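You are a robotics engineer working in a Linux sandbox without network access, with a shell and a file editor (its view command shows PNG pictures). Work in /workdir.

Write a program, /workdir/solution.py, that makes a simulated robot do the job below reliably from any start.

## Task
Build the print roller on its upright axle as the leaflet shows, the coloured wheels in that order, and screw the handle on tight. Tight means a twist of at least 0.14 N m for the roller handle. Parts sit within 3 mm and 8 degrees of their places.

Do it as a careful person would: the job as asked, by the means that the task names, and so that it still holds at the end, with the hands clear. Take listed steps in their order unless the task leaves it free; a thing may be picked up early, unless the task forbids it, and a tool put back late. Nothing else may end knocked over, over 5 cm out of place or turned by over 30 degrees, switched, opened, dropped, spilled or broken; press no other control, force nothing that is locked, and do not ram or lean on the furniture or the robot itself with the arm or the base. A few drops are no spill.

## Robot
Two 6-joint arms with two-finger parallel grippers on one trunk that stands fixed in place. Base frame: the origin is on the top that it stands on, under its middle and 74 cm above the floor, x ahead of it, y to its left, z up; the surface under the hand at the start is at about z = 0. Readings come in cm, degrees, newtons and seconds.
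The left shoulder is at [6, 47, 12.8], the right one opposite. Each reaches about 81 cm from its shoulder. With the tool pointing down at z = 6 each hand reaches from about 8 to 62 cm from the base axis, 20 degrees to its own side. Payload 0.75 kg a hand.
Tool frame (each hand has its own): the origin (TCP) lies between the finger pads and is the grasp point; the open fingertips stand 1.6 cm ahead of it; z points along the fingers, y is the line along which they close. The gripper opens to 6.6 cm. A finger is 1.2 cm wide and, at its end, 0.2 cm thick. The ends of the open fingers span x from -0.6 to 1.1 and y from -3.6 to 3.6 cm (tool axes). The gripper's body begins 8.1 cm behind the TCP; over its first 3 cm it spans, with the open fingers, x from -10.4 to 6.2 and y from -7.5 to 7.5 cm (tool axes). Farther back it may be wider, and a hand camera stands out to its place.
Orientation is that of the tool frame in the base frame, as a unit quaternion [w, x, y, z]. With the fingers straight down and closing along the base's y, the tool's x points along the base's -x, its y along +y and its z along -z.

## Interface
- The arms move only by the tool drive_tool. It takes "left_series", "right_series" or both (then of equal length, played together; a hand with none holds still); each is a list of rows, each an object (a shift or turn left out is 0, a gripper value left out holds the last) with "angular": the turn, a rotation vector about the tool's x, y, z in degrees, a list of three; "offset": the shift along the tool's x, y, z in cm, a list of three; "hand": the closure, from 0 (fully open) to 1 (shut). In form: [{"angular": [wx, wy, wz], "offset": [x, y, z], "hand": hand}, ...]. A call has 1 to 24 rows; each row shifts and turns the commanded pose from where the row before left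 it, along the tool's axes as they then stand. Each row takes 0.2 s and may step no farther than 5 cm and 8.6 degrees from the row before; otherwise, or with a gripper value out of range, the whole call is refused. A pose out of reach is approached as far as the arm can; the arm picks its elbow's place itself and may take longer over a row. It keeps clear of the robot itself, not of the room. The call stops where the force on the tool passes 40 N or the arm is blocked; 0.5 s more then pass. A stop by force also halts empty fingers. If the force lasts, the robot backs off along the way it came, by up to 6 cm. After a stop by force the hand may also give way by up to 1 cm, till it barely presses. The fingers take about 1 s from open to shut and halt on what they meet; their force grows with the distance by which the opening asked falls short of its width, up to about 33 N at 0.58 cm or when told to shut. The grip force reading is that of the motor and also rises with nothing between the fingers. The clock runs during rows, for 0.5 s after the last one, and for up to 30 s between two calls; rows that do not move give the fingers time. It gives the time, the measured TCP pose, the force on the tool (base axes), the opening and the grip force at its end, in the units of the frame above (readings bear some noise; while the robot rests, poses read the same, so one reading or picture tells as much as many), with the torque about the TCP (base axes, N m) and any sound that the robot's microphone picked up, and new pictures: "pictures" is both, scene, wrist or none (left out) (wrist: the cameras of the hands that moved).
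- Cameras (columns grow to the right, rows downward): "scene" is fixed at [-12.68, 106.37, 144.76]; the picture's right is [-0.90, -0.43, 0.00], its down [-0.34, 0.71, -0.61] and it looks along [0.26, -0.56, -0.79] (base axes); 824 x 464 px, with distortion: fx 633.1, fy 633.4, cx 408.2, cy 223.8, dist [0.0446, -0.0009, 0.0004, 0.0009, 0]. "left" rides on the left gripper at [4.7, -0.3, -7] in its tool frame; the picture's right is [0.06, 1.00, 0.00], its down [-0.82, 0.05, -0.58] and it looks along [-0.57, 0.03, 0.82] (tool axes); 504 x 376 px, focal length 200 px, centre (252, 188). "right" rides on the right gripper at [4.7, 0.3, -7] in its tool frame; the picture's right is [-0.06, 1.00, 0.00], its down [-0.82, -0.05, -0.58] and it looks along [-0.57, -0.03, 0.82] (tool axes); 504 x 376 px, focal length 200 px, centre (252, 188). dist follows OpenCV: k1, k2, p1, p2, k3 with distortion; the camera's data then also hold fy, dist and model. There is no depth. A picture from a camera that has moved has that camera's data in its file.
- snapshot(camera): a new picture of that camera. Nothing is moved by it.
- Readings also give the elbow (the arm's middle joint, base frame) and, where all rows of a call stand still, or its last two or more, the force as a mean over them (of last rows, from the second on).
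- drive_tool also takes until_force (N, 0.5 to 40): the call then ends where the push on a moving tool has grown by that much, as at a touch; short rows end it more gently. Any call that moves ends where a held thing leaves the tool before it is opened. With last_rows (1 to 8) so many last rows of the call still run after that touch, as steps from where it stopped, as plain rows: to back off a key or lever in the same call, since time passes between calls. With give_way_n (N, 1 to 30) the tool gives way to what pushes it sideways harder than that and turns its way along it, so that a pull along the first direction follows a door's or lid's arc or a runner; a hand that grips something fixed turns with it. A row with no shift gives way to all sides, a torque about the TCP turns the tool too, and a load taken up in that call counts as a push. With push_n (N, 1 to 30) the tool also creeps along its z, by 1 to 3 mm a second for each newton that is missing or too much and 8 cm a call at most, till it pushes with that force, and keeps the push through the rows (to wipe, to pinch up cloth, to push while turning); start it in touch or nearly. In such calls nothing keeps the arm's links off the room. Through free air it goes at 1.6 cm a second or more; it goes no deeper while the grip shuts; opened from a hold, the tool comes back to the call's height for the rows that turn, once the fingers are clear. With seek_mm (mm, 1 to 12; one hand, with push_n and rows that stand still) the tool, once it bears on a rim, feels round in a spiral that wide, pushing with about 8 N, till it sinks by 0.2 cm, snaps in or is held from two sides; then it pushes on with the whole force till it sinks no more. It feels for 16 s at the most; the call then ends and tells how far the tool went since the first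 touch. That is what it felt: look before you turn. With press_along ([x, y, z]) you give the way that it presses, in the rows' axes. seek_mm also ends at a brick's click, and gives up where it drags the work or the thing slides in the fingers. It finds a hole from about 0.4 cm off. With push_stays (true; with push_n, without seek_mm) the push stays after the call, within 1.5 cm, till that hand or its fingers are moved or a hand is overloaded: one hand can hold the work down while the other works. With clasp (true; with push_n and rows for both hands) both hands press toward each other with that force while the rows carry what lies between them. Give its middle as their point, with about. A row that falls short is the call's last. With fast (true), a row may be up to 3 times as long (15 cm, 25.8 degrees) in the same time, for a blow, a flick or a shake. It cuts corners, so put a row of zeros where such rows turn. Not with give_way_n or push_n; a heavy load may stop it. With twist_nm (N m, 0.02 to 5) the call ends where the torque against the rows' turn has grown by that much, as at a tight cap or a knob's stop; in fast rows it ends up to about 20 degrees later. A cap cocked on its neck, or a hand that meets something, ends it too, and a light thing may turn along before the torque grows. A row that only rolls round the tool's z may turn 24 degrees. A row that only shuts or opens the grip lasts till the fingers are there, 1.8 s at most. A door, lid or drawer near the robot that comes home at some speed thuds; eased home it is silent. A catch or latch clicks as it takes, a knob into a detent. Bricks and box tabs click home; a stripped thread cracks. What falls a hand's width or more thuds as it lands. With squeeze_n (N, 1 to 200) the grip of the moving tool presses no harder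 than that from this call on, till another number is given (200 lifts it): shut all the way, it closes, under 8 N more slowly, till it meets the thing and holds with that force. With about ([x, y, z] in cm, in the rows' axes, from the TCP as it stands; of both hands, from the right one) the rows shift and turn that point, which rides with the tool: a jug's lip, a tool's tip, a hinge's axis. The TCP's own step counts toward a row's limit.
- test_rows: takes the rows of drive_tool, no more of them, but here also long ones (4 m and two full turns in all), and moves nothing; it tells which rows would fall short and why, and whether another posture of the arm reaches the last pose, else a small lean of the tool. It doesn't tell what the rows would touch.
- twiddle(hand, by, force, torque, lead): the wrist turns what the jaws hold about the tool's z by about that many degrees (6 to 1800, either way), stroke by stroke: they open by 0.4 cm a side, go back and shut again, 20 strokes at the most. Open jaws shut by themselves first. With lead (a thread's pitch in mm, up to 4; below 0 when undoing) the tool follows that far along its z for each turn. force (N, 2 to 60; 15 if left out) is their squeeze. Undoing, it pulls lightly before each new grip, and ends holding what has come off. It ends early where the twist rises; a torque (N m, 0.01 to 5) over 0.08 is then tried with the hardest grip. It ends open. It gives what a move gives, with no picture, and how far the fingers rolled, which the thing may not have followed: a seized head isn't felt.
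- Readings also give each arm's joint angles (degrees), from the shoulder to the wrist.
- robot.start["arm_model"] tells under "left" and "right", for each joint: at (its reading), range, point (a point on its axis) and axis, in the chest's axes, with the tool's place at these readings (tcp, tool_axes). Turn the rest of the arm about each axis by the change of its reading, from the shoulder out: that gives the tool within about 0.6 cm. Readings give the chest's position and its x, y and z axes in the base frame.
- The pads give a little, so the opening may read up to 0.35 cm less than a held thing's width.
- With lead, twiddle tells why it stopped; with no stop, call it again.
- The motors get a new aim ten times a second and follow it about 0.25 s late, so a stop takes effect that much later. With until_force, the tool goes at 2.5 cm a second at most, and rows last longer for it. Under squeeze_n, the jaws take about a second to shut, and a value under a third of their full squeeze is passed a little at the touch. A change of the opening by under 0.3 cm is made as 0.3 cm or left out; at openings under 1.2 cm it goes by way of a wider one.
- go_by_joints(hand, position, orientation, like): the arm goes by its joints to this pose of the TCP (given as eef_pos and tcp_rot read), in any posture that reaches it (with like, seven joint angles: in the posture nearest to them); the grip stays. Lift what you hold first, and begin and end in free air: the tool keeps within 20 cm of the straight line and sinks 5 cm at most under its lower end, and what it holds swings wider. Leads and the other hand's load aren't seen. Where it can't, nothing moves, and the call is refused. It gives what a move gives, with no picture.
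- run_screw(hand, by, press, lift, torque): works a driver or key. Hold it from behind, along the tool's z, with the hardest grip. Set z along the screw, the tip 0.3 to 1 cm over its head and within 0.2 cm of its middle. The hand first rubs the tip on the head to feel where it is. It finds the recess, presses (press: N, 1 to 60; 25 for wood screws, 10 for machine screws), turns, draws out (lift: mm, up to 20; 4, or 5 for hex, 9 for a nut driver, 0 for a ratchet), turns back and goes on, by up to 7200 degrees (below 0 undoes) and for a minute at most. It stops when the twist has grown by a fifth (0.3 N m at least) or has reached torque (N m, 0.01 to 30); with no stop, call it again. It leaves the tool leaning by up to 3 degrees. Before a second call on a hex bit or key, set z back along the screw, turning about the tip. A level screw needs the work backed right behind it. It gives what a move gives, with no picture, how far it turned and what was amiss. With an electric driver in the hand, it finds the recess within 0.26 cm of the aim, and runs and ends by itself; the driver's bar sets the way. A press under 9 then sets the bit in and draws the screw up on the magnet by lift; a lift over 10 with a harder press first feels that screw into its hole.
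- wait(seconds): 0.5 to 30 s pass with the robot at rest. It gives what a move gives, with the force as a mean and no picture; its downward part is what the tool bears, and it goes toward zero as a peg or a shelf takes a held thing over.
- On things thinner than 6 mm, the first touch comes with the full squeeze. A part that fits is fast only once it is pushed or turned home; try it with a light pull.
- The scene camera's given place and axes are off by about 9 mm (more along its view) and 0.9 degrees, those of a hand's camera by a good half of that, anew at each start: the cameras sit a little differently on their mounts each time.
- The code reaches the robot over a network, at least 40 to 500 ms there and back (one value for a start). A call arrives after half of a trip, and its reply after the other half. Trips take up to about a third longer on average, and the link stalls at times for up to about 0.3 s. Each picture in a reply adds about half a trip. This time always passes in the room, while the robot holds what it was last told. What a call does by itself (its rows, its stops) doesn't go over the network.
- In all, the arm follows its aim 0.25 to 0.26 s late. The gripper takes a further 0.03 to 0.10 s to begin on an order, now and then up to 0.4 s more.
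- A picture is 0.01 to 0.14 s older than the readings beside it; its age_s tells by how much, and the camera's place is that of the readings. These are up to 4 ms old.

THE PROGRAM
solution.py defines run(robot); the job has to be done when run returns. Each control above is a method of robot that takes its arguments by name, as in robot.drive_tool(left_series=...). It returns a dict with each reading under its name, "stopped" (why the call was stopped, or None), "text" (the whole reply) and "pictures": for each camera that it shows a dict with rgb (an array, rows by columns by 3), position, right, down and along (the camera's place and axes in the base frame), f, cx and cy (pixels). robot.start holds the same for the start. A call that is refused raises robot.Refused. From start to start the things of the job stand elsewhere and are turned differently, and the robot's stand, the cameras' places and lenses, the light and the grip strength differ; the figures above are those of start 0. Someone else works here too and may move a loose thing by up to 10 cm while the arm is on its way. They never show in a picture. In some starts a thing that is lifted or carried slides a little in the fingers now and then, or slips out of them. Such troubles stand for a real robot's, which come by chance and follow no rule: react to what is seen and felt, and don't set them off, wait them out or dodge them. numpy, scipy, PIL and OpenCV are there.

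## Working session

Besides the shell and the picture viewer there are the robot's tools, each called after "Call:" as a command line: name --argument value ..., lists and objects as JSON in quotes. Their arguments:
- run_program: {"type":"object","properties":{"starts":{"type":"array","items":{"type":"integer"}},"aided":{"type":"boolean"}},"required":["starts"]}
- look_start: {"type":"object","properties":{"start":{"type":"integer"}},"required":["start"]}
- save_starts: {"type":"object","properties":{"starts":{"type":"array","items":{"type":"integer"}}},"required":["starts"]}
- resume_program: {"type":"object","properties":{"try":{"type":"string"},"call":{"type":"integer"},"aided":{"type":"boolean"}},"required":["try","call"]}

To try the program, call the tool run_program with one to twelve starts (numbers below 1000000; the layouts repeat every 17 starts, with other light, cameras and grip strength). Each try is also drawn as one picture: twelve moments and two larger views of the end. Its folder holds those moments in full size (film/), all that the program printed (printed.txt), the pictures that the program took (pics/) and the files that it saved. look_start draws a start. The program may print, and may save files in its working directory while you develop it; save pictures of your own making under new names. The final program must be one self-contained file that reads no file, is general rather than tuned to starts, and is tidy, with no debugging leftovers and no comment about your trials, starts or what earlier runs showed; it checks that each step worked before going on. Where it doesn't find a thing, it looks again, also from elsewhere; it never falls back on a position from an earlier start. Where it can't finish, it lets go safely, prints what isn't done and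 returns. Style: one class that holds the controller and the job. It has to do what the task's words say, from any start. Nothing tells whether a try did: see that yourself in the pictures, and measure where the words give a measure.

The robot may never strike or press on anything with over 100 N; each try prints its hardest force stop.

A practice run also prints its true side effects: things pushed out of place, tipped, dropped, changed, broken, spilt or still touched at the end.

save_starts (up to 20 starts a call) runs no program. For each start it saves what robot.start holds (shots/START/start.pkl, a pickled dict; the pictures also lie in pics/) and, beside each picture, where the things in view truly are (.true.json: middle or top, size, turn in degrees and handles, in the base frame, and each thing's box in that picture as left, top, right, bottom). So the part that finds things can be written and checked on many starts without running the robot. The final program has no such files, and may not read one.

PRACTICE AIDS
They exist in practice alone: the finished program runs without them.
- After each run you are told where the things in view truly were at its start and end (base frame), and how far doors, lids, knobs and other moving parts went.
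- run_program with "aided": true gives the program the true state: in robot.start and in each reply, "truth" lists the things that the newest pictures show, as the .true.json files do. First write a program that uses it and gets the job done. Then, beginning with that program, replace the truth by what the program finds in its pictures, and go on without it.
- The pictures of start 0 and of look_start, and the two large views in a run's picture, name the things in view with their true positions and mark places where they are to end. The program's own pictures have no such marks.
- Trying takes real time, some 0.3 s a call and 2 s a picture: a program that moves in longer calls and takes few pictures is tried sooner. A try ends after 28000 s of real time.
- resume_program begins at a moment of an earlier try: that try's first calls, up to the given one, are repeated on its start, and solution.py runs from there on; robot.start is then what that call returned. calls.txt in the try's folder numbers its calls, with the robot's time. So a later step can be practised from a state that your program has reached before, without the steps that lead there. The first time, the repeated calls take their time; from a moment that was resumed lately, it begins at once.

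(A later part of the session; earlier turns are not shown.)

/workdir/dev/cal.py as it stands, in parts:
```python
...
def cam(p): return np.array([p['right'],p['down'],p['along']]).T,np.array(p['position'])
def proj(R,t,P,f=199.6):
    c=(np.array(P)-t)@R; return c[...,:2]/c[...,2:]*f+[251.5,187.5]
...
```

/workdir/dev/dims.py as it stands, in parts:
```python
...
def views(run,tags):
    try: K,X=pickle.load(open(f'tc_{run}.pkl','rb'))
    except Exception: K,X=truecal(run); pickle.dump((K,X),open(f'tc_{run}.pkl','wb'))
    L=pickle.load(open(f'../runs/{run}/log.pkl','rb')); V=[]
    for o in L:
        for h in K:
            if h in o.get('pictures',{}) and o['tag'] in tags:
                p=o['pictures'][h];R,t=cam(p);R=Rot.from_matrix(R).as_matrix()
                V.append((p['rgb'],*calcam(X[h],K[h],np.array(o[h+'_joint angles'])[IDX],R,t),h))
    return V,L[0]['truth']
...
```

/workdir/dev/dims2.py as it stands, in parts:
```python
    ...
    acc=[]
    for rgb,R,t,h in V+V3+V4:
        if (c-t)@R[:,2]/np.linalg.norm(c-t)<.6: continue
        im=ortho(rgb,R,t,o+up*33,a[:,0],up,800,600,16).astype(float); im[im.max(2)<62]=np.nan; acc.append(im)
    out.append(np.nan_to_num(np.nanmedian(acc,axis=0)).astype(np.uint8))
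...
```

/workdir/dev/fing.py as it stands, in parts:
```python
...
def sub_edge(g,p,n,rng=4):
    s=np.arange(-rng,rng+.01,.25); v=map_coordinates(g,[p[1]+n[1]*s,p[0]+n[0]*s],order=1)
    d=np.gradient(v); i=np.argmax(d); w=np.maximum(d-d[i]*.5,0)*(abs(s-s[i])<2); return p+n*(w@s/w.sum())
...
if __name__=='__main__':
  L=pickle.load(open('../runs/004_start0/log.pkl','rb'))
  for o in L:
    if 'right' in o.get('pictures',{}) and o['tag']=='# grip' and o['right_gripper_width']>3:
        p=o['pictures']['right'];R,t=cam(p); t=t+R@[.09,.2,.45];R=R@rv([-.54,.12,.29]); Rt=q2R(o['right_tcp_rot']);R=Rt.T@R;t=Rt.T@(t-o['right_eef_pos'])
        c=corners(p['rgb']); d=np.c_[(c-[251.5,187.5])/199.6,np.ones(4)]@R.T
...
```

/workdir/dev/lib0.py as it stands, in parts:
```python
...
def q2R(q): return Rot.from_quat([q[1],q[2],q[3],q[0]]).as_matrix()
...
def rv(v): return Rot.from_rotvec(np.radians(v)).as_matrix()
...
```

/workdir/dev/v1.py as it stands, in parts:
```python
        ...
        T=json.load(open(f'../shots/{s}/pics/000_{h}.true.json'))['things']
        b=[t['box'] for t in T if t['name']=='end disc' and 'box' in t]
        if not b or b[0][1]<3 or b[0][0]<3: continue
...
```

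View /tmp/a.png

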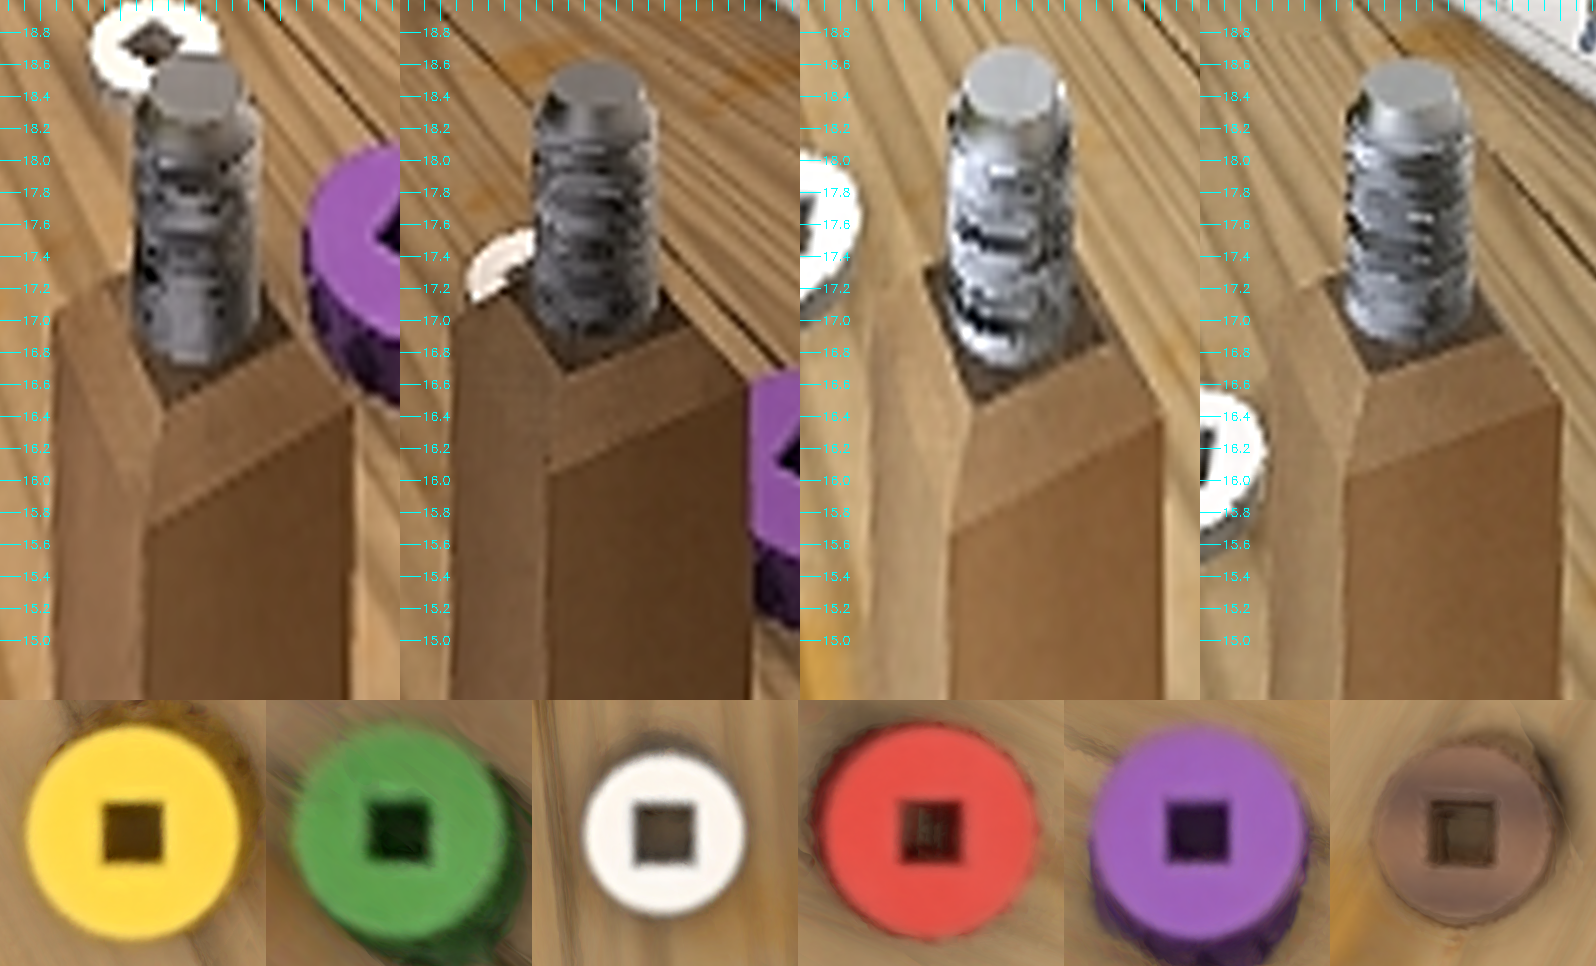

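```bash
cd /workdir/dev; sed -i "s/o\['tag'\] in tags/o.get('tag') in tags/" dims.py; python3 dims2.py 2>&1 | tail -8
```

```text
Traceback (most recent call last):
  File "/workdir/dev/dims2.py", line 2, in <module>
    V,T=views('002_start0',['side','handle','axle','leaf','start']); V3,_=views('003_start0',['view','axle']); V4,_=views('004_start0',['# grip','# hold'])
                                                                                                                    ~~~~~^^^^^^^^^^^^^^^^^^^^^^^^^^^^^^^^^^
  File "/workdir/dev/dims.py", line 28, in views
    return V,L[0]['truth']
             ~~~~^^^^^^^^^
KeyError: 'truth'
```

```bash
cd /workdir/dev; sed -i "s/L\[0\]\['truth'\]/L[0].get('truth')/" dims.py; python3 dims2.py 2>&1 | tail -8
```

```text
(no output)
```

View /tmp/a.png

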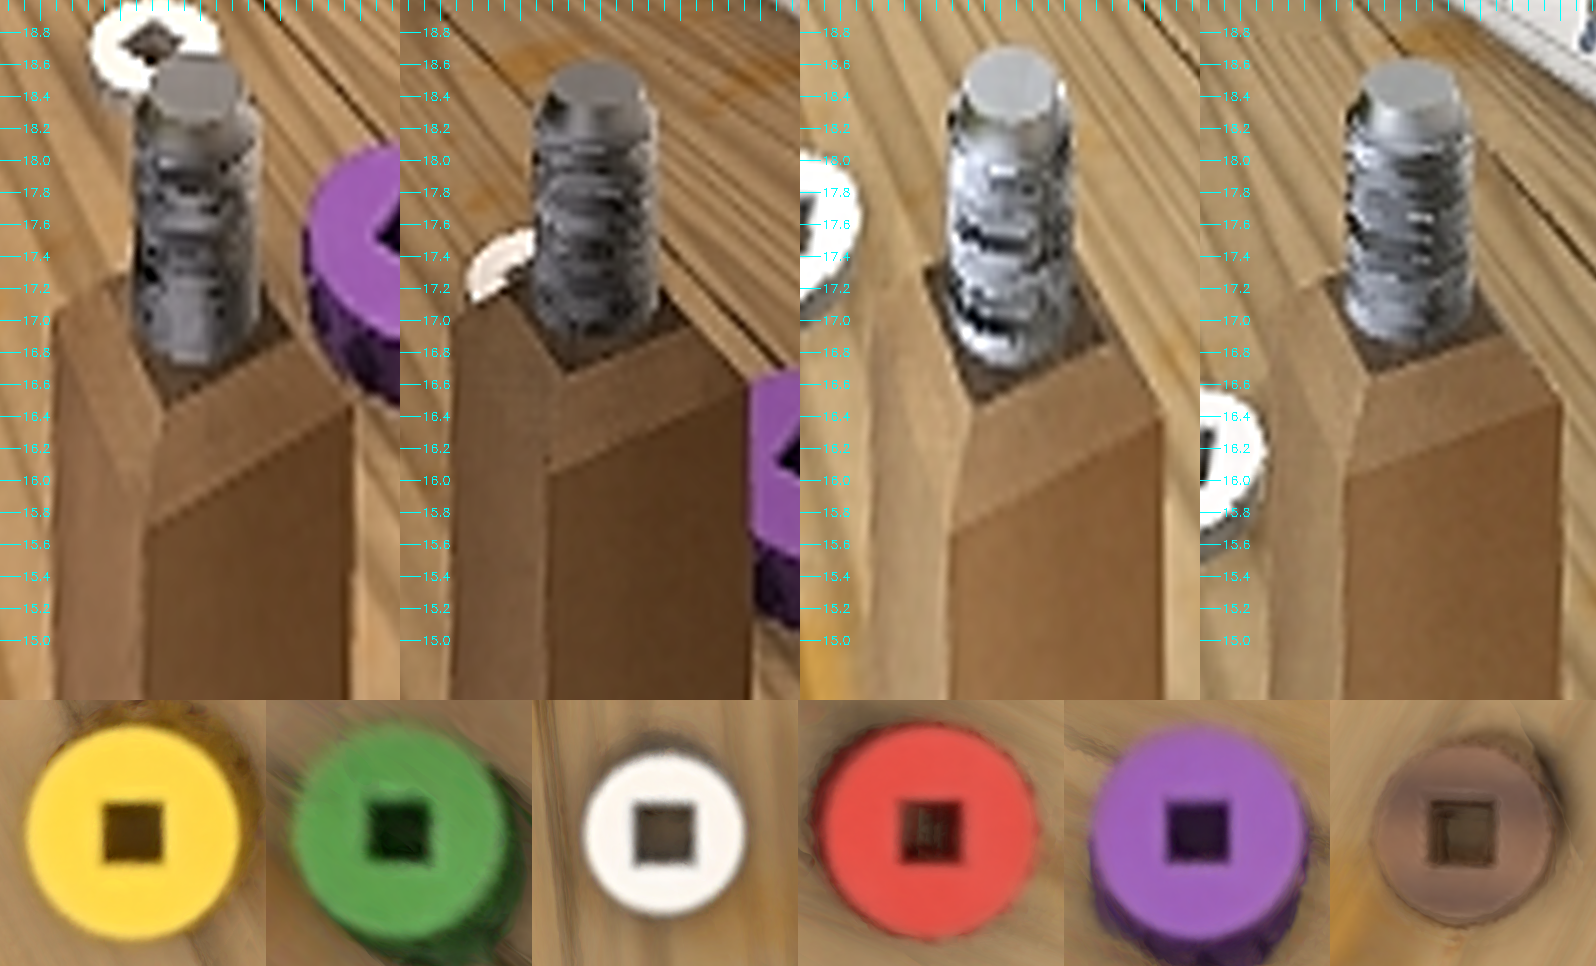

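```bash
cd /workdir/dev; sed -i "s/in V+V3+V4:/in V+V3[::3]+V4[:2]:/; s/800,600,16).astype(float)/800,600,16).astype(np.float32)/" dims2.py; python3 dims2.py 2>&1 | tail -8; echo ${PIPESTATUS[0]}; ls -la /tmp/a.png
```

```text
[ -0.38  -16.944  12.434]
[  8.032 -16.013  13.355]
[-0.004 -4.478 10.908]
[ 4.437 -0.421 10.755]
0
-rw-r--r-- 1 agent agent 1940596 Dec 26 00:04 /tmp/a.png
```

View /tmp/a.png

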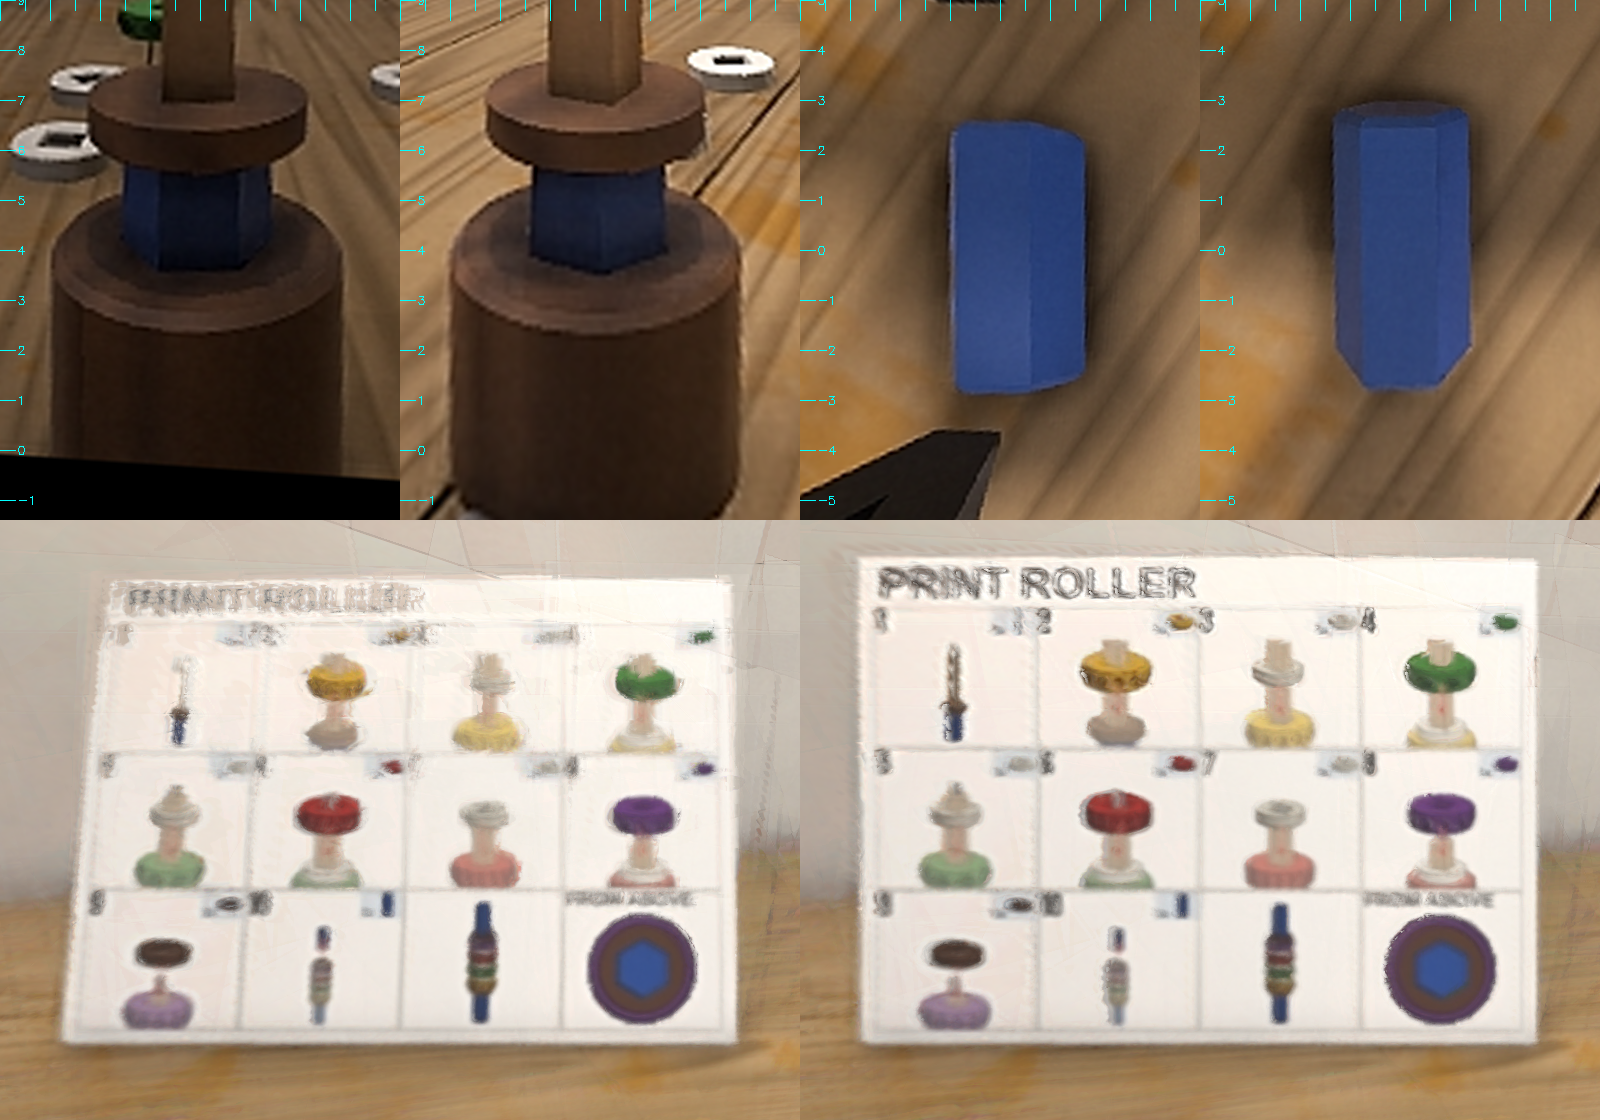

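```bash
mkdir -p /workdir/src && cd /workdir/src && cat > a_head.py <<'EOF'
"""Builds the print roller on its upright axle and screws the handle on.

Lengths are in cm and angles in degrees; a pose is a 4 x 4 matrix. The arms and the hand cameras are not quite
where they read, so the program calibrates them on what it sees and works in that calibrated frame.
"""
from itertools import permutations, product
from types import SimpleNamespace as Record

import cv2
import numpy as np
from scipy.spatial.transform import Rotation

HANDS = ("left", "right")
SIDE = {"left": 1, "right": -1}

# The robot.
OPENING = 6.6
JOINT_LOW = np.array([-170, -100, 27, -165, 14, -168])
JOINT_HIGH = np.array([170, 67, 168, 165, 114, 168])
JOINT_LAG = np.array([0.15, 1.1, 0.35, 0.25, 0.3, 0.2])  # how far friction lets each joint trail its aim
ERROR_SIZES = np.array([0.4, 0.4, 0.4, 1.5, 2.5, 2.5,  # joint offsets
                        0.5, 0.5, 0.5, 0.5, 0.5, 0.7,  # turn and shift of the camera on its mount
                        0.8, 0.8, 0.4])  # shift of the shoulder
TIP_Z, TIP_FAR, TIP_NEAR = 1.6, -0.28, 0.78  # a fingertip's edge in the tool frame
FINGER_FAR_EDGE = np.array([-0.30, 0.04, -1.0])  # the two edges that run back from its corners
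FINGER_NEAR_EDGE = np.array([0.30, 0.55, -1.0])

# The kit. A disc's frame lies in the middle of its top face, the handle's in the middle of its bored end.
WHEELS = ("yellow", "green", "red", "purple")
DISCS = {**{wheel: (2.54, 1.6) for wheel in WHEELS}, "spacer": (1.9, 0.9), "end disc": (2.2, 0.9)}  # radius, height
STOCK = {**{kind: 1 for kind in DISCS}, "spacer": 3, "handle": 1}
HOLE = 1.5
SHAFT, SHAFT_TOP, CHAMFER_TOP, CHAMFER_WIDTH = 1.4, 16.7, 17.1, 0.84
STUD_RADIUS, STUD_TOP = 0.4, 18.4
FLANGE_RADIUS, FLANGE_TOP = 2.2, 7.2
SOCKET_RADIUS, SOCKET_TOP = 2.85, 4.0
HANDLE_LENGTH, HANDLE_FLATS, HANDLE_CORNERS = 5.5, 2.6, 3.0
LEAFLET_WIDTH, LEAFLET_HEIGHT, LEAFLET_LEAN = 42.0, 30.4, 30.0
WHEEL_PANELS = ((-5.1, 23.5), (15.2, 23.5), (-5.1, 14.6), (15.2, 14.6))  # the new part in steps 2, 4, 6 and 8

# Colours against the wood of the table: ranges of log red/green, log blue/green and log green.
COLOURS = {
    "yellow": ((-0.28, 0.04), (-2.0, -0.17), (-0.45, 2.0)),
    "green": ((-2.0, -0.42), (-0.6, 0.0), (-0.9, 2.0)),
    "red": ((0.4, 2.0), (-0.1, 0.5), (-1.4, 2.0)),
    "purple": ((0.0, 0.45), (0.6, 2.0), (-1.4, 2.0)),
    "spacer": ((-0.32, -0.08), (0.19, 0.48), (-0.2, 2.0)),
    "end disc": ((-0.07, 0.25), (0.06, 0.36), (-1.4, 0.15)),
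    "handle": ((-2.0, -0.28), (0.48, 2.0), (-1.6, 2.0)),
}


def shift(x=0.0, y=0.0, z=0.0):
    """The pose that shifts by so much; arrays give a stack of poses."""
    offset = np.stack(np.broadcast_arrays(x, y, z), axis=-1)
    pose = np.broadcast_to(np.eye(4), offset.shape[:-1] + (4, 4)).copy()
    pose[..., :3, 3] = offset
    return pose


def turn(axis, angle):
    """The pose that turns about the axis "x", "y" or "z"; an array gives a stack of poses."""
    angle = np.radians(angle)
    i, j = {"x": (1, 2), "y": (2, 0), "z": (0, 1)}[axis]
    pose = np.broadcast_to(np.eye(4), angle.shape + (4, 4)).copy()
    pose[..., i, i] = pose[..., j, j] = np.cos(angle)
    pose[..., j, i] = np.sin(angle)
    pose[..., i, j] = -np.sin(angle)
    return pose


def step_pose(step):
    """The pose of a rotation vector and a shift, given as six numbers."""
    pose = shift(*step[3:])
    pose[:3, :3] = Rotation.from_rotvec(step[:3], degrees=True).as_matrix()
    return pose


def pose_step(pose):
    """The rotation vector and the shift of a pose, as six numbers."""
    return np.r_[Rotation.from_matrix(pose[:3, :3]).as_rotvec(degrees=True), pose[:3, 3]]


def place(pose, points):
    """Points of a pose's frame in the frame around it."""
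    return np.asarray(points, float) @ np.swapaxes(pose[..., :3, :3], -1, -2) + (
        pose[..., None, :3, 3] if pose.ndim > 2 else pose[:3, 3])


def heading(vector):
    return np.degrees(np.arctan2(vector[1], vector[0]))


def wrap(angle, period=360.0):
    return (angle + period / 2) % period - period / 2


def line_edge(start, end, tone=0, count=6):
    """Samples of a straight edge as rows of point, tangent and tone.

    The tone is 1 where the left of the edge is the brighter side, -1 where it is the darker, else 0.
    """
    start, end = np.array(start, float), np.array(end, float)
    along = ((np.arange(count) + 1) / (count + 1))[:, None]
    tangent = np.tile((end - start) / np.linalg.norm(end - start), (count, 1))
    return np.c_[start + along * (end - start), tangent, np.full(count, tone)]


def arc_edge(radius, z, start=0.0, end=360.0, tone=0, count=36):
    """Samples of an arc round the z axis, like those of line_edge."""
    angle = np.radians(start + (np.arange(count) + 0.5) / count * (end - start))
    cos, sin, flat = np.cos(angle), np.sin(angle), np.zeros(count)
    return np.c_[radius * cos, radius * sin, flat + z, -sin, cos, flat, flat + tone]


def ring(radius, z, count, phase=0.0):
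    """The corners of a regular polygon round the z axis."""
    return arc_edge(radius, z, phase - 180 / count, phase + 360 - 180 / count, count=count)[:, :3]


def solid_edges(rings, eye, tone=0, count=6):
    """The edges that an eye sees of the convex solid that is spanned by these polygons, the lowest first."""
    rings = np.array(rings)
    sides = rings.shape[1]
    faces = [[(0, i) for i in reversed(range(sides))], [(len(rings) - 1, i) for i in range(sides)]]
    faces += [[(k, i), (k, (i + 1) % sides), (k + 1, (i + 1) % sides), (k + 1, i)]
              for k in range(len(rings) - 1) for i in range(sides)]
    seen = set()
    for face in faces:
        a, b, c = (rings[corner] for corner in face[:3])
        if np.cross(b - a, c - b) @ (eye - a) > 0:
            seen.update(zip(face, face[1:] + face[:1]))
    return [(a, b, (b, a) not in seen) for a, b in sorted(seen) if (b, a) not in seen or a < b]
EOF
cat > ../dev/fdir.py <<'EOF'
from fing import *
L=pickle.load(open('../runs/004_start0/log.pkl','rb'))
rows={}
for o in L:
    if 'right' in o.get('pictures',{}) and o['tag']=='# grip' and o['right_gripper_width']>1:
        p=o['pictures']['right'];R,t=cam(p); t=t+R@[.09,.2,.45];R=R@rv([-.54,.12,.29]); Rt=q2R(o['right_tcp_rot']);R=Rt.T@R;t=Rt.T@(t-o['right_eef_pos'])
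        g=p['rgb'].astype(float).max(2); w=o['right_gripper_width']
        for sg in (1,-1):
            for nm,c,d in (('far',[-.28,w/2,1.6],[-.3,.04,-1]),('near',[.78,w/2,1.6],[.3,.45,-1])):
                c=np.array(c)*[1,sg,1];d=np.array(d)*[1,sg,1]
                for s in np.linspace(.3,1.8,8):
                    a=proj(R,t,c+d*s);b=proj(R,t,c+d*(s+.1)); u=(b-a)/np.linalg.norm(b-a); n=np.array([u[1],-u[0]])*sg*(1 if nm=='near' else -1)
                    e=sub_edge(g,a,n,6); ray=R@np.r_[(e-[251.5,187.5])/199.6,1]
                    rows.setdefault(nm,[]).append(np.r_[t*[1,sg,1]-[0,w/2,0],ray*[1,sg,1]/np.linalg.norm(ray)])
for nm,A in rows.items():
    A=np.array(A)
    def res(x):
        n=np.cross(A[:,3:],[x[2],x[3],-1]); n/=np.linalg.norm(n,axis=1)[:,None]; return ((A[:,:3]-[x[0],x[1],1.6])*n).sum(1)
    r=least_squares(res,[0,0,0,.2],loss='cauchy',f_scale=.02); print(nm,r.x,np.median(abs(r.fun)))
EOF
cd ../dev; python3 fdir.py
```

```text
far [-0.094 -0.072 -0.397  0.12 ] 0.021923673580861787
near [0.734 0.21  0.17  0.536] 0.007904877974549196
```

```bash
cd /workdir; ls; ls dev src runs; cat src/a_head.py; cat dev/lib0.py dev/kin.py dev/mk.sh
```

```text
dev
pics
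runs
shots
solution.py
src
start0
dev:
cal.py
cal2.py
cal_003_start0.pkl
cal_003_start8.pkl
col.py
dims.py
dims2.py
e1.py
e2.py
e3.py
fdir.py
fing.py
fr.py
kin.py
lib0.py
mk.sh
mont.py
tc_002_start0.pkl
tc_003_start0.pkl
tc_003_start8.pkl
tc_004_start0.pkl
v1.py

runs:
002_start0
003_start0
003_start8
004_start0

src:
a_head.py
"""Builds the print roller on its upright axle and screws the handle on.

Lengths are in cm and angles in degrees; a pose is a 4 x 4 matrix. The arms and the hand cameras are not quite
where they read, so the program calibrates them on what it sees and works in that calibrated frame.
"""
from itertools import permutations, product
from types import SimpleNamespace as Record

import cv2
import numpy as np
from scipy.spatial.transform import Rotation

HANDS = ("left", "right")
SIDE = {"left": 1, "right": -1}

# The robot.
OPENING = 6.6
JOINT_LOW = np.array([-170, -100, 27, -165, 14, -168])
JOINT_HIGH = np.array([170, 67, 168, 165, 114, 168])
JOINT_LAG = np.array([0.15, 1.1, 0.35, 0.25, 0.3, 0.2])  # how far friction lets each joint trail its aim
ERROR_SIZES = np.array([0.4, 0.4, 0.4, 1.5, 2.5, 2.5,  # joint offsets
                        0.5, 0.5, 0.5, 0.5, 0.5, 0.7,  # turn and shift of the camera on its mount
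                        0.8, 0.8, 0.4])  # shift of the shoulder
TIP_Z, TIP_FAR, TIP_NEAR = 1.6, -0.28, 0.78  # a fingertip's edge in the tool frame
FINGER_FAR_EDGE = np.array([-0.30, 0.04, -1.0])  # the two edges that run back from its corners
FINGER_NEAR_EDGE = np.array([0.30, 0.55, -1.0])

# The kit. A disc's frame lies in the middle of its top face, the handle's in the middle of its bored end.
WHEELS = ("yellow", "green", "red", "purple")
DISCS = {**{wheel: (2.54, 1.6) for wheel in WHEELS}, "spacer": (1.9, 0.9), "end disc": (2.2, 0.9)}  # radius, height
STOCK = {**{kind: 1 for kind in DISCS}, "spacer": 3, "handle": 1}
HOLE = 1.5
SHAFT, SHAFT_TOP, CHAMFER_TOP, CHAMFER_WIDTH = 1.4, 16.7, 17.1, 0.84
STUD_RADIUS, STUD_TOP = 0.4, 18.4
FLANGE_RADIUS, FLANGE_TOP = 2.2, 7.2
SOCKET_RADIUS, SOCKET_TOP = 2.85, 4.0
HANDLE_LENGTH, HANDLE_FLATS, HANDLE_CORNERS = 5.5, 2.6, 3.0
LEAFLET_WIDTH, LEAFLET_HEIGHT, LEAFLET_LEAN = 42.0, 30.4, 30.0
WHEEL_PANELS = ((-5.1, 23.5), (15.2, 23.5), (-5.1, 14.6), (15.2, 14.6))  # the new part in steps 2, 4, 6 and 8

# Colours against the wood of the table: ranges of log red/green, log blue/green and log green.
COLOURS = {
    "yellow": ((-0.28, 0.04), (-2.0, -0.17), (-0.45, 2.0)),
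    "green": ((-2.0, -0.42), (-0.6, 0.0), (-0.9, 2.0)),
    "red": ((0.4, 2.0), (-0.1, 0.5), (-1.4, 2.0)),
    "purple": ((0.0, 0.45), (0.6, 2.0), (-1.4, 2.0)),
    "spacer": ((-0.32, -0.08), (0.19, 0.48), (-0.2, 2.0)),
    "end disc": ((-0.07, 0.25), (0.06, 0.36), (-1.4, 0.15)),
    "handle": ((-2.0, -0.28), (0.48, 2.0), (-1.6, 2.0)),
}


def shift(x=0.0, y=0.0, z=0.0):
    """The pose that shifts by so much; arrays give a stack of poses."""
    offset = np.stack(np.broadcast_arrays(x, y, z), axis=-1)
    pose = np.broadcast_to(np.eye(4), offset.shape[:-1] + (4, 4)).copy()
    pose[..., :3, 3] = offset
    return pose


def turn(axis, angle):
    """The pose that turns about the axis "x", "y" or "z"; an array gives a stack of poses."""
    angle = np.radians(angle)
    i, j = {"x": (1, 2), "y": (2, 0), "z": (0, 1)}[axis]
    pose = np.broadcast_to(np.eye(4), angle.shape + (4, 4)).copy()
    pose[..., i, i] = pose[..., j, j] = np.cos(angle)
    pose[..., j, i] = np.sin(angle)
    pose[..., i, j] = -np.sin(angle)
    return pose


def step_pose(step):
    """The pose of a rotation vector and a shift, given as six numbers."""
    pose = shift(*step[3:])
    pose[:3, :3] = Rotation.from_rotvec(step[:3], degrees=True).as_matrix()
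    return pose


def pose_step(pose):
    """The rotation vector and the shift of a pose, as six numbers."""
    return np.r_[Rotation.from_matrix(pose[:3, :3]).as_rotvec(degrees=True), pose[:3, 3]]


def place(pose, points):
    """Points of a pose's frame in the frame around it."""
    return np.asarray(points, float) @ np.swapaxes(pose[..., :3, :3], -1, -2) + (
        pose[..., None, :3, 3] if pose.ndim > 2 else pose[:3, 3])


def heading(vector):
    return np.degrees(np.arctan2(vector[1], vector[0]))


def wrap(angle, period=360.0):
    return (angle + period / 2) % period - period / 2


def line_edge(start, end, tone=0, count=6):
    """Samples of a straight edge as rows of point, tangent and tone.

    The tone is 1 where the left of the edge is the brighter side, -1 where it is the darker, else 0.
    """
    start, end = np.array(start, float), np.array(end, float)
    along = ((np.arange(count) + 1) / (count + 1))[:, None]
    tangent = np.tile((end - start) / np.linalg.norm(end - start), (count, 1))
    return np.c_[start + along * (end - start), tangent, np.full(count, tone)]


def arc_edge(radius, z, start=0.0, end=360.0, tone=0, count=36):
    """Samples of an arc round the z axis, like those of line_edge."""
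    angle = np.radians(start + (np.arange(count) + 0.5) / count * (end - start))
    cos, sin, flat = np.cos(angle), np.sin(angle), np.zeros(count)
    return np.c_[radius * cos, radius * sin, flat + z, -sin, cos, flat, flat + tone]


def ring(radius, z, count, phase=0.0):
    """The corners of a regular polygon round the z axis."""
    return arc_edge(radius, z, phase - 180 / count, phase + 360 - 180 / count, count=count)[:, :3]


def solid_edges(rings, eye, tone=0, count=6):
    """The edges that an eye sees of the convex solid that is spanned by these polygons, the lowest first."""
    rings = np.array(rings)
    sides = rings.shape[1]
    faces = [[(0, i) for i in reversed(range(sides))], [(len(rings) - 1, i) for i in range(sides)]]
    faces += [[(k, i), (k, (i + 1) % sides), (k + 1, (i + 1) % sides), (k + 1, i)]
              for k in range(len(rings) - 1) for i in range(sides)]
    seen = set()
    for face in faces:
        a, b, c = (rings[corner] for corner in face[:3])
        if np.cross(b - a, c - b) @ (eye - a) > 0:
            seen.update(zip(face, face[1:] + face[:1]))
    return [(a, b, (b, a) not in seen) for a, b in sorted(seen) if (b, a) not in seen or a < b]
import numpy as np, pickle, os, cv2
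from scipy.spatial.transform import Rotation as Rot
np.set_printoptions(precision=3, suppress=True, linewidth=160)
def q2R(q): return Rot.from_quat([q[1],q[2],q[3],q[0]]).as_matrix()
def R2q(R):
    q=Rot.from_matrix(R).as_quat(); return [q[3],q[0],q[1],q[2]]
def rv(v): return Rot.from_rotvec(np.radians(v)).as_matrix()
def torv(R): return np.degrees(Rot.from_matrix(R).as_rotvec())
DOWN=np.diag([-1.,1,-1])
def down(yaw=0,pitch=0): return rv([0,0,yaw])@DOWN@rv([0,pitch,0])
_f=None
def say(*a):
    global _f
    if _f is None: _f=open('out.txt','w')
    print(*a,file=_f,flush=True)
class X:
    def __init__(s,robot):
        s.r=robot; s.last=robot.start; s.log=[dict(robot.start,tag='start')]
        s.cmd={h:s.pose(h) for h in('left','right')}
    def pose(s,h): return np.array(s.last[h+'_eef_pos'],float),q2R(s.last[h+'_tcp_rot'])
    def rec(s,o,tag):
        s.last=dict(s.last,**o) ; s.log.append(dict(o,tag=tag,cmd=dict(s.cmd))); return o
    def rows(s,h,p,R,step=3.0,astep=7.0):
        p0,R0=s.cmd[h]; p=np.array(p,float)
        w=torv(R0.T@R); n=int(max(1,np.ceil(np.linalg.norm(p-p0)/step),np.ceil(np.linalg.norm(w)/astep)))
        rows=[]
        for i in range(n):
            Ri=R0@rv(w*i/n)
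            rows.append(dict(offset=(Ri.T@(p-p0)/n).tolist(),angular=(w/n).tolist()))
        return rows
    def move(s,h,p,R,hand=None,tag='',pictures=None,step=3.0,astep=7.0,settle=0,**kw):
        rows=s.rows(h,p,R,step,astep)+[dict(offset=[0,0,0]) for _ in range(settle)]
        if hand is not None:
            for r in rows: r['hand']=hand
        s.cmd[h]=(np.array(p,float),R)
        while rows:
            a,rows=rows[:24],rows[24:]
            k=dict(kw)
            if pictures and not rows: k['pictures']=pictures
            o=s.rec(s.r.drive_tool(**{h+'_series':a},**k),tag)
            if o['stopped']: say('STOP',o['stopped']); break
        pm,Rm=s.pose(h)
        say(tag,h,'t',o['time_s'],'cmd',np.array(p),'err',pm-p,'rot err',torv(Rm@R.T),'F',o[h+'_force'],'T',o[h+'_wrist_torque'],'w',o[h+'_gripper_width'],'j',o[h+'_joint angles'])
        return o
    def snap(s,cam,tag=''):
        return s.rec(s.r.snapshot(camera=cam),tag)
    def save(s): pickle.dump(s.log,open('log.pkl','wb'))
from lib0 import * #strip
IDX=[0,1,3,4,5,6]
class Kin:
    def __init__(s,start,h):
        m=start['arm_model'][h]
        c=np.array(start['chest position']);A=np.array(start['chest axes']).T
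        s.q0=np.array(m['at'])[IDX]; s.pt=np.array(m['point'])[IDX]@A.T+c
        ax=np.array(m['axis'])[IDX]@A.T; s.ax=ax/np.linalg.norm(ax,axis=1)[:,None]
        s.p0=A@np.array(m['tcp'])+c; s.R0=Rot.from_matrix(A@np.array(m['tool_axes']).T).as_matrix()
    def fk(s,q,jac=False):
        R=np.eye(3);t=np.zeros(3);axs=[];pts=[]
        for a,p,d in zip(s.ax,s.pt,np.array(q)-s.q0):
            axs.append(R@a);pts.append(R@p+t)
            Ri=rv(a*d); t=t+R@(p-Ri@p); R=R@Ri
        P=R@s.p0+t
        if jac:
            J=np.array([np.r_[np.cross(a,P-p)*np.pi/180,a] for a,p in zip(axs,pts)]).T
            return P,R@s.R0,J
        return P,R@s.R0
    def ik(s,p,R,q):
        q=np.array(q,float)
        for _ in range(30):
            P,Rr,J=s.fk(q,True); e=np.r_[p-P,torv(R@Rr.T)]
            if np.abs(e).max()<1e-5:break
            d=np.linalg.solve(J.T@J+1e-6*np.eye(6),J.T@e); q+=d*min(1,20/np.abs(d).max())
        return q
SH={'left':np.array([6,47.]),'right':np.array([6,-47.])}
def radial(h,p): d=np.array(p[:2])-SH[h]; return np.degrees(np.arctan2(d[1],d[0]))
class Y(X):
    """moves by (position, yaw, pitch) with unwrapped yaw"""
    def __init__(s,robot):
        super().__init__(robot); s.k={h:Kin(robot.start,h) for h in SH}; s.yp={h:(0.,0.) for h in SH}
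    def q(s,h): return np.array(s.last[h+'_joint angles'])[IDX]
    def ok(s,h,p,yaw,pitch):
        q=s.k[h].ik(np.array(p,float),down(yaw,pitch),s.seed(h,p,yaw))
        return np.linalg.norm(s.k[h].fk(q)[0]-p)<.01 and q[2]>30 and q[2]<165 and 10<q[4]<114 and abs(q[5])<170 and abs(q[3])<170,q
    def seed(s,h,p,yaw):
        a=radial(h,p); sg=-1 if h=='left' else 1; r=np.linalg.norm(np.array(p[:2])-SH[h])
        return [sg*a,r-40,150-1.4*r,0,80,sg*(a-yaw)]
    def go(s,h,p,yaw,pitch=0,**kw):
        good,q=s.ok(h,p,yaw,pitch)
        if not good: say('skip',h,p,yaw,pitch,q); return None
        y0,p0=s.yp[h]; P0=s.cmd[h][0]; n=int(abs(yaw-y0)//120)+1
        for i in range(1,n):
            s.move(h,P0+(np.array(p)-P0)*i/n,down(y0+(yaw-y0)*i/n,p0+(pitch-p0)*i/n),tag='via')
        s.yp[h]=(yaw,pitch)
        o=s.move(h,p,down(yaw,pitch),**kw)
        ex=[l for l in o['text'].split('\n') if not l.startswith(('right_','chest','left_','time_s')) and 'allow a turn' not in l]
        if ex: say('   TEXT',ex)
        return o
#!/bin/bash
cd /workdir/dev; cat "$@" | grep -v '#strip' > ../solution.py
```

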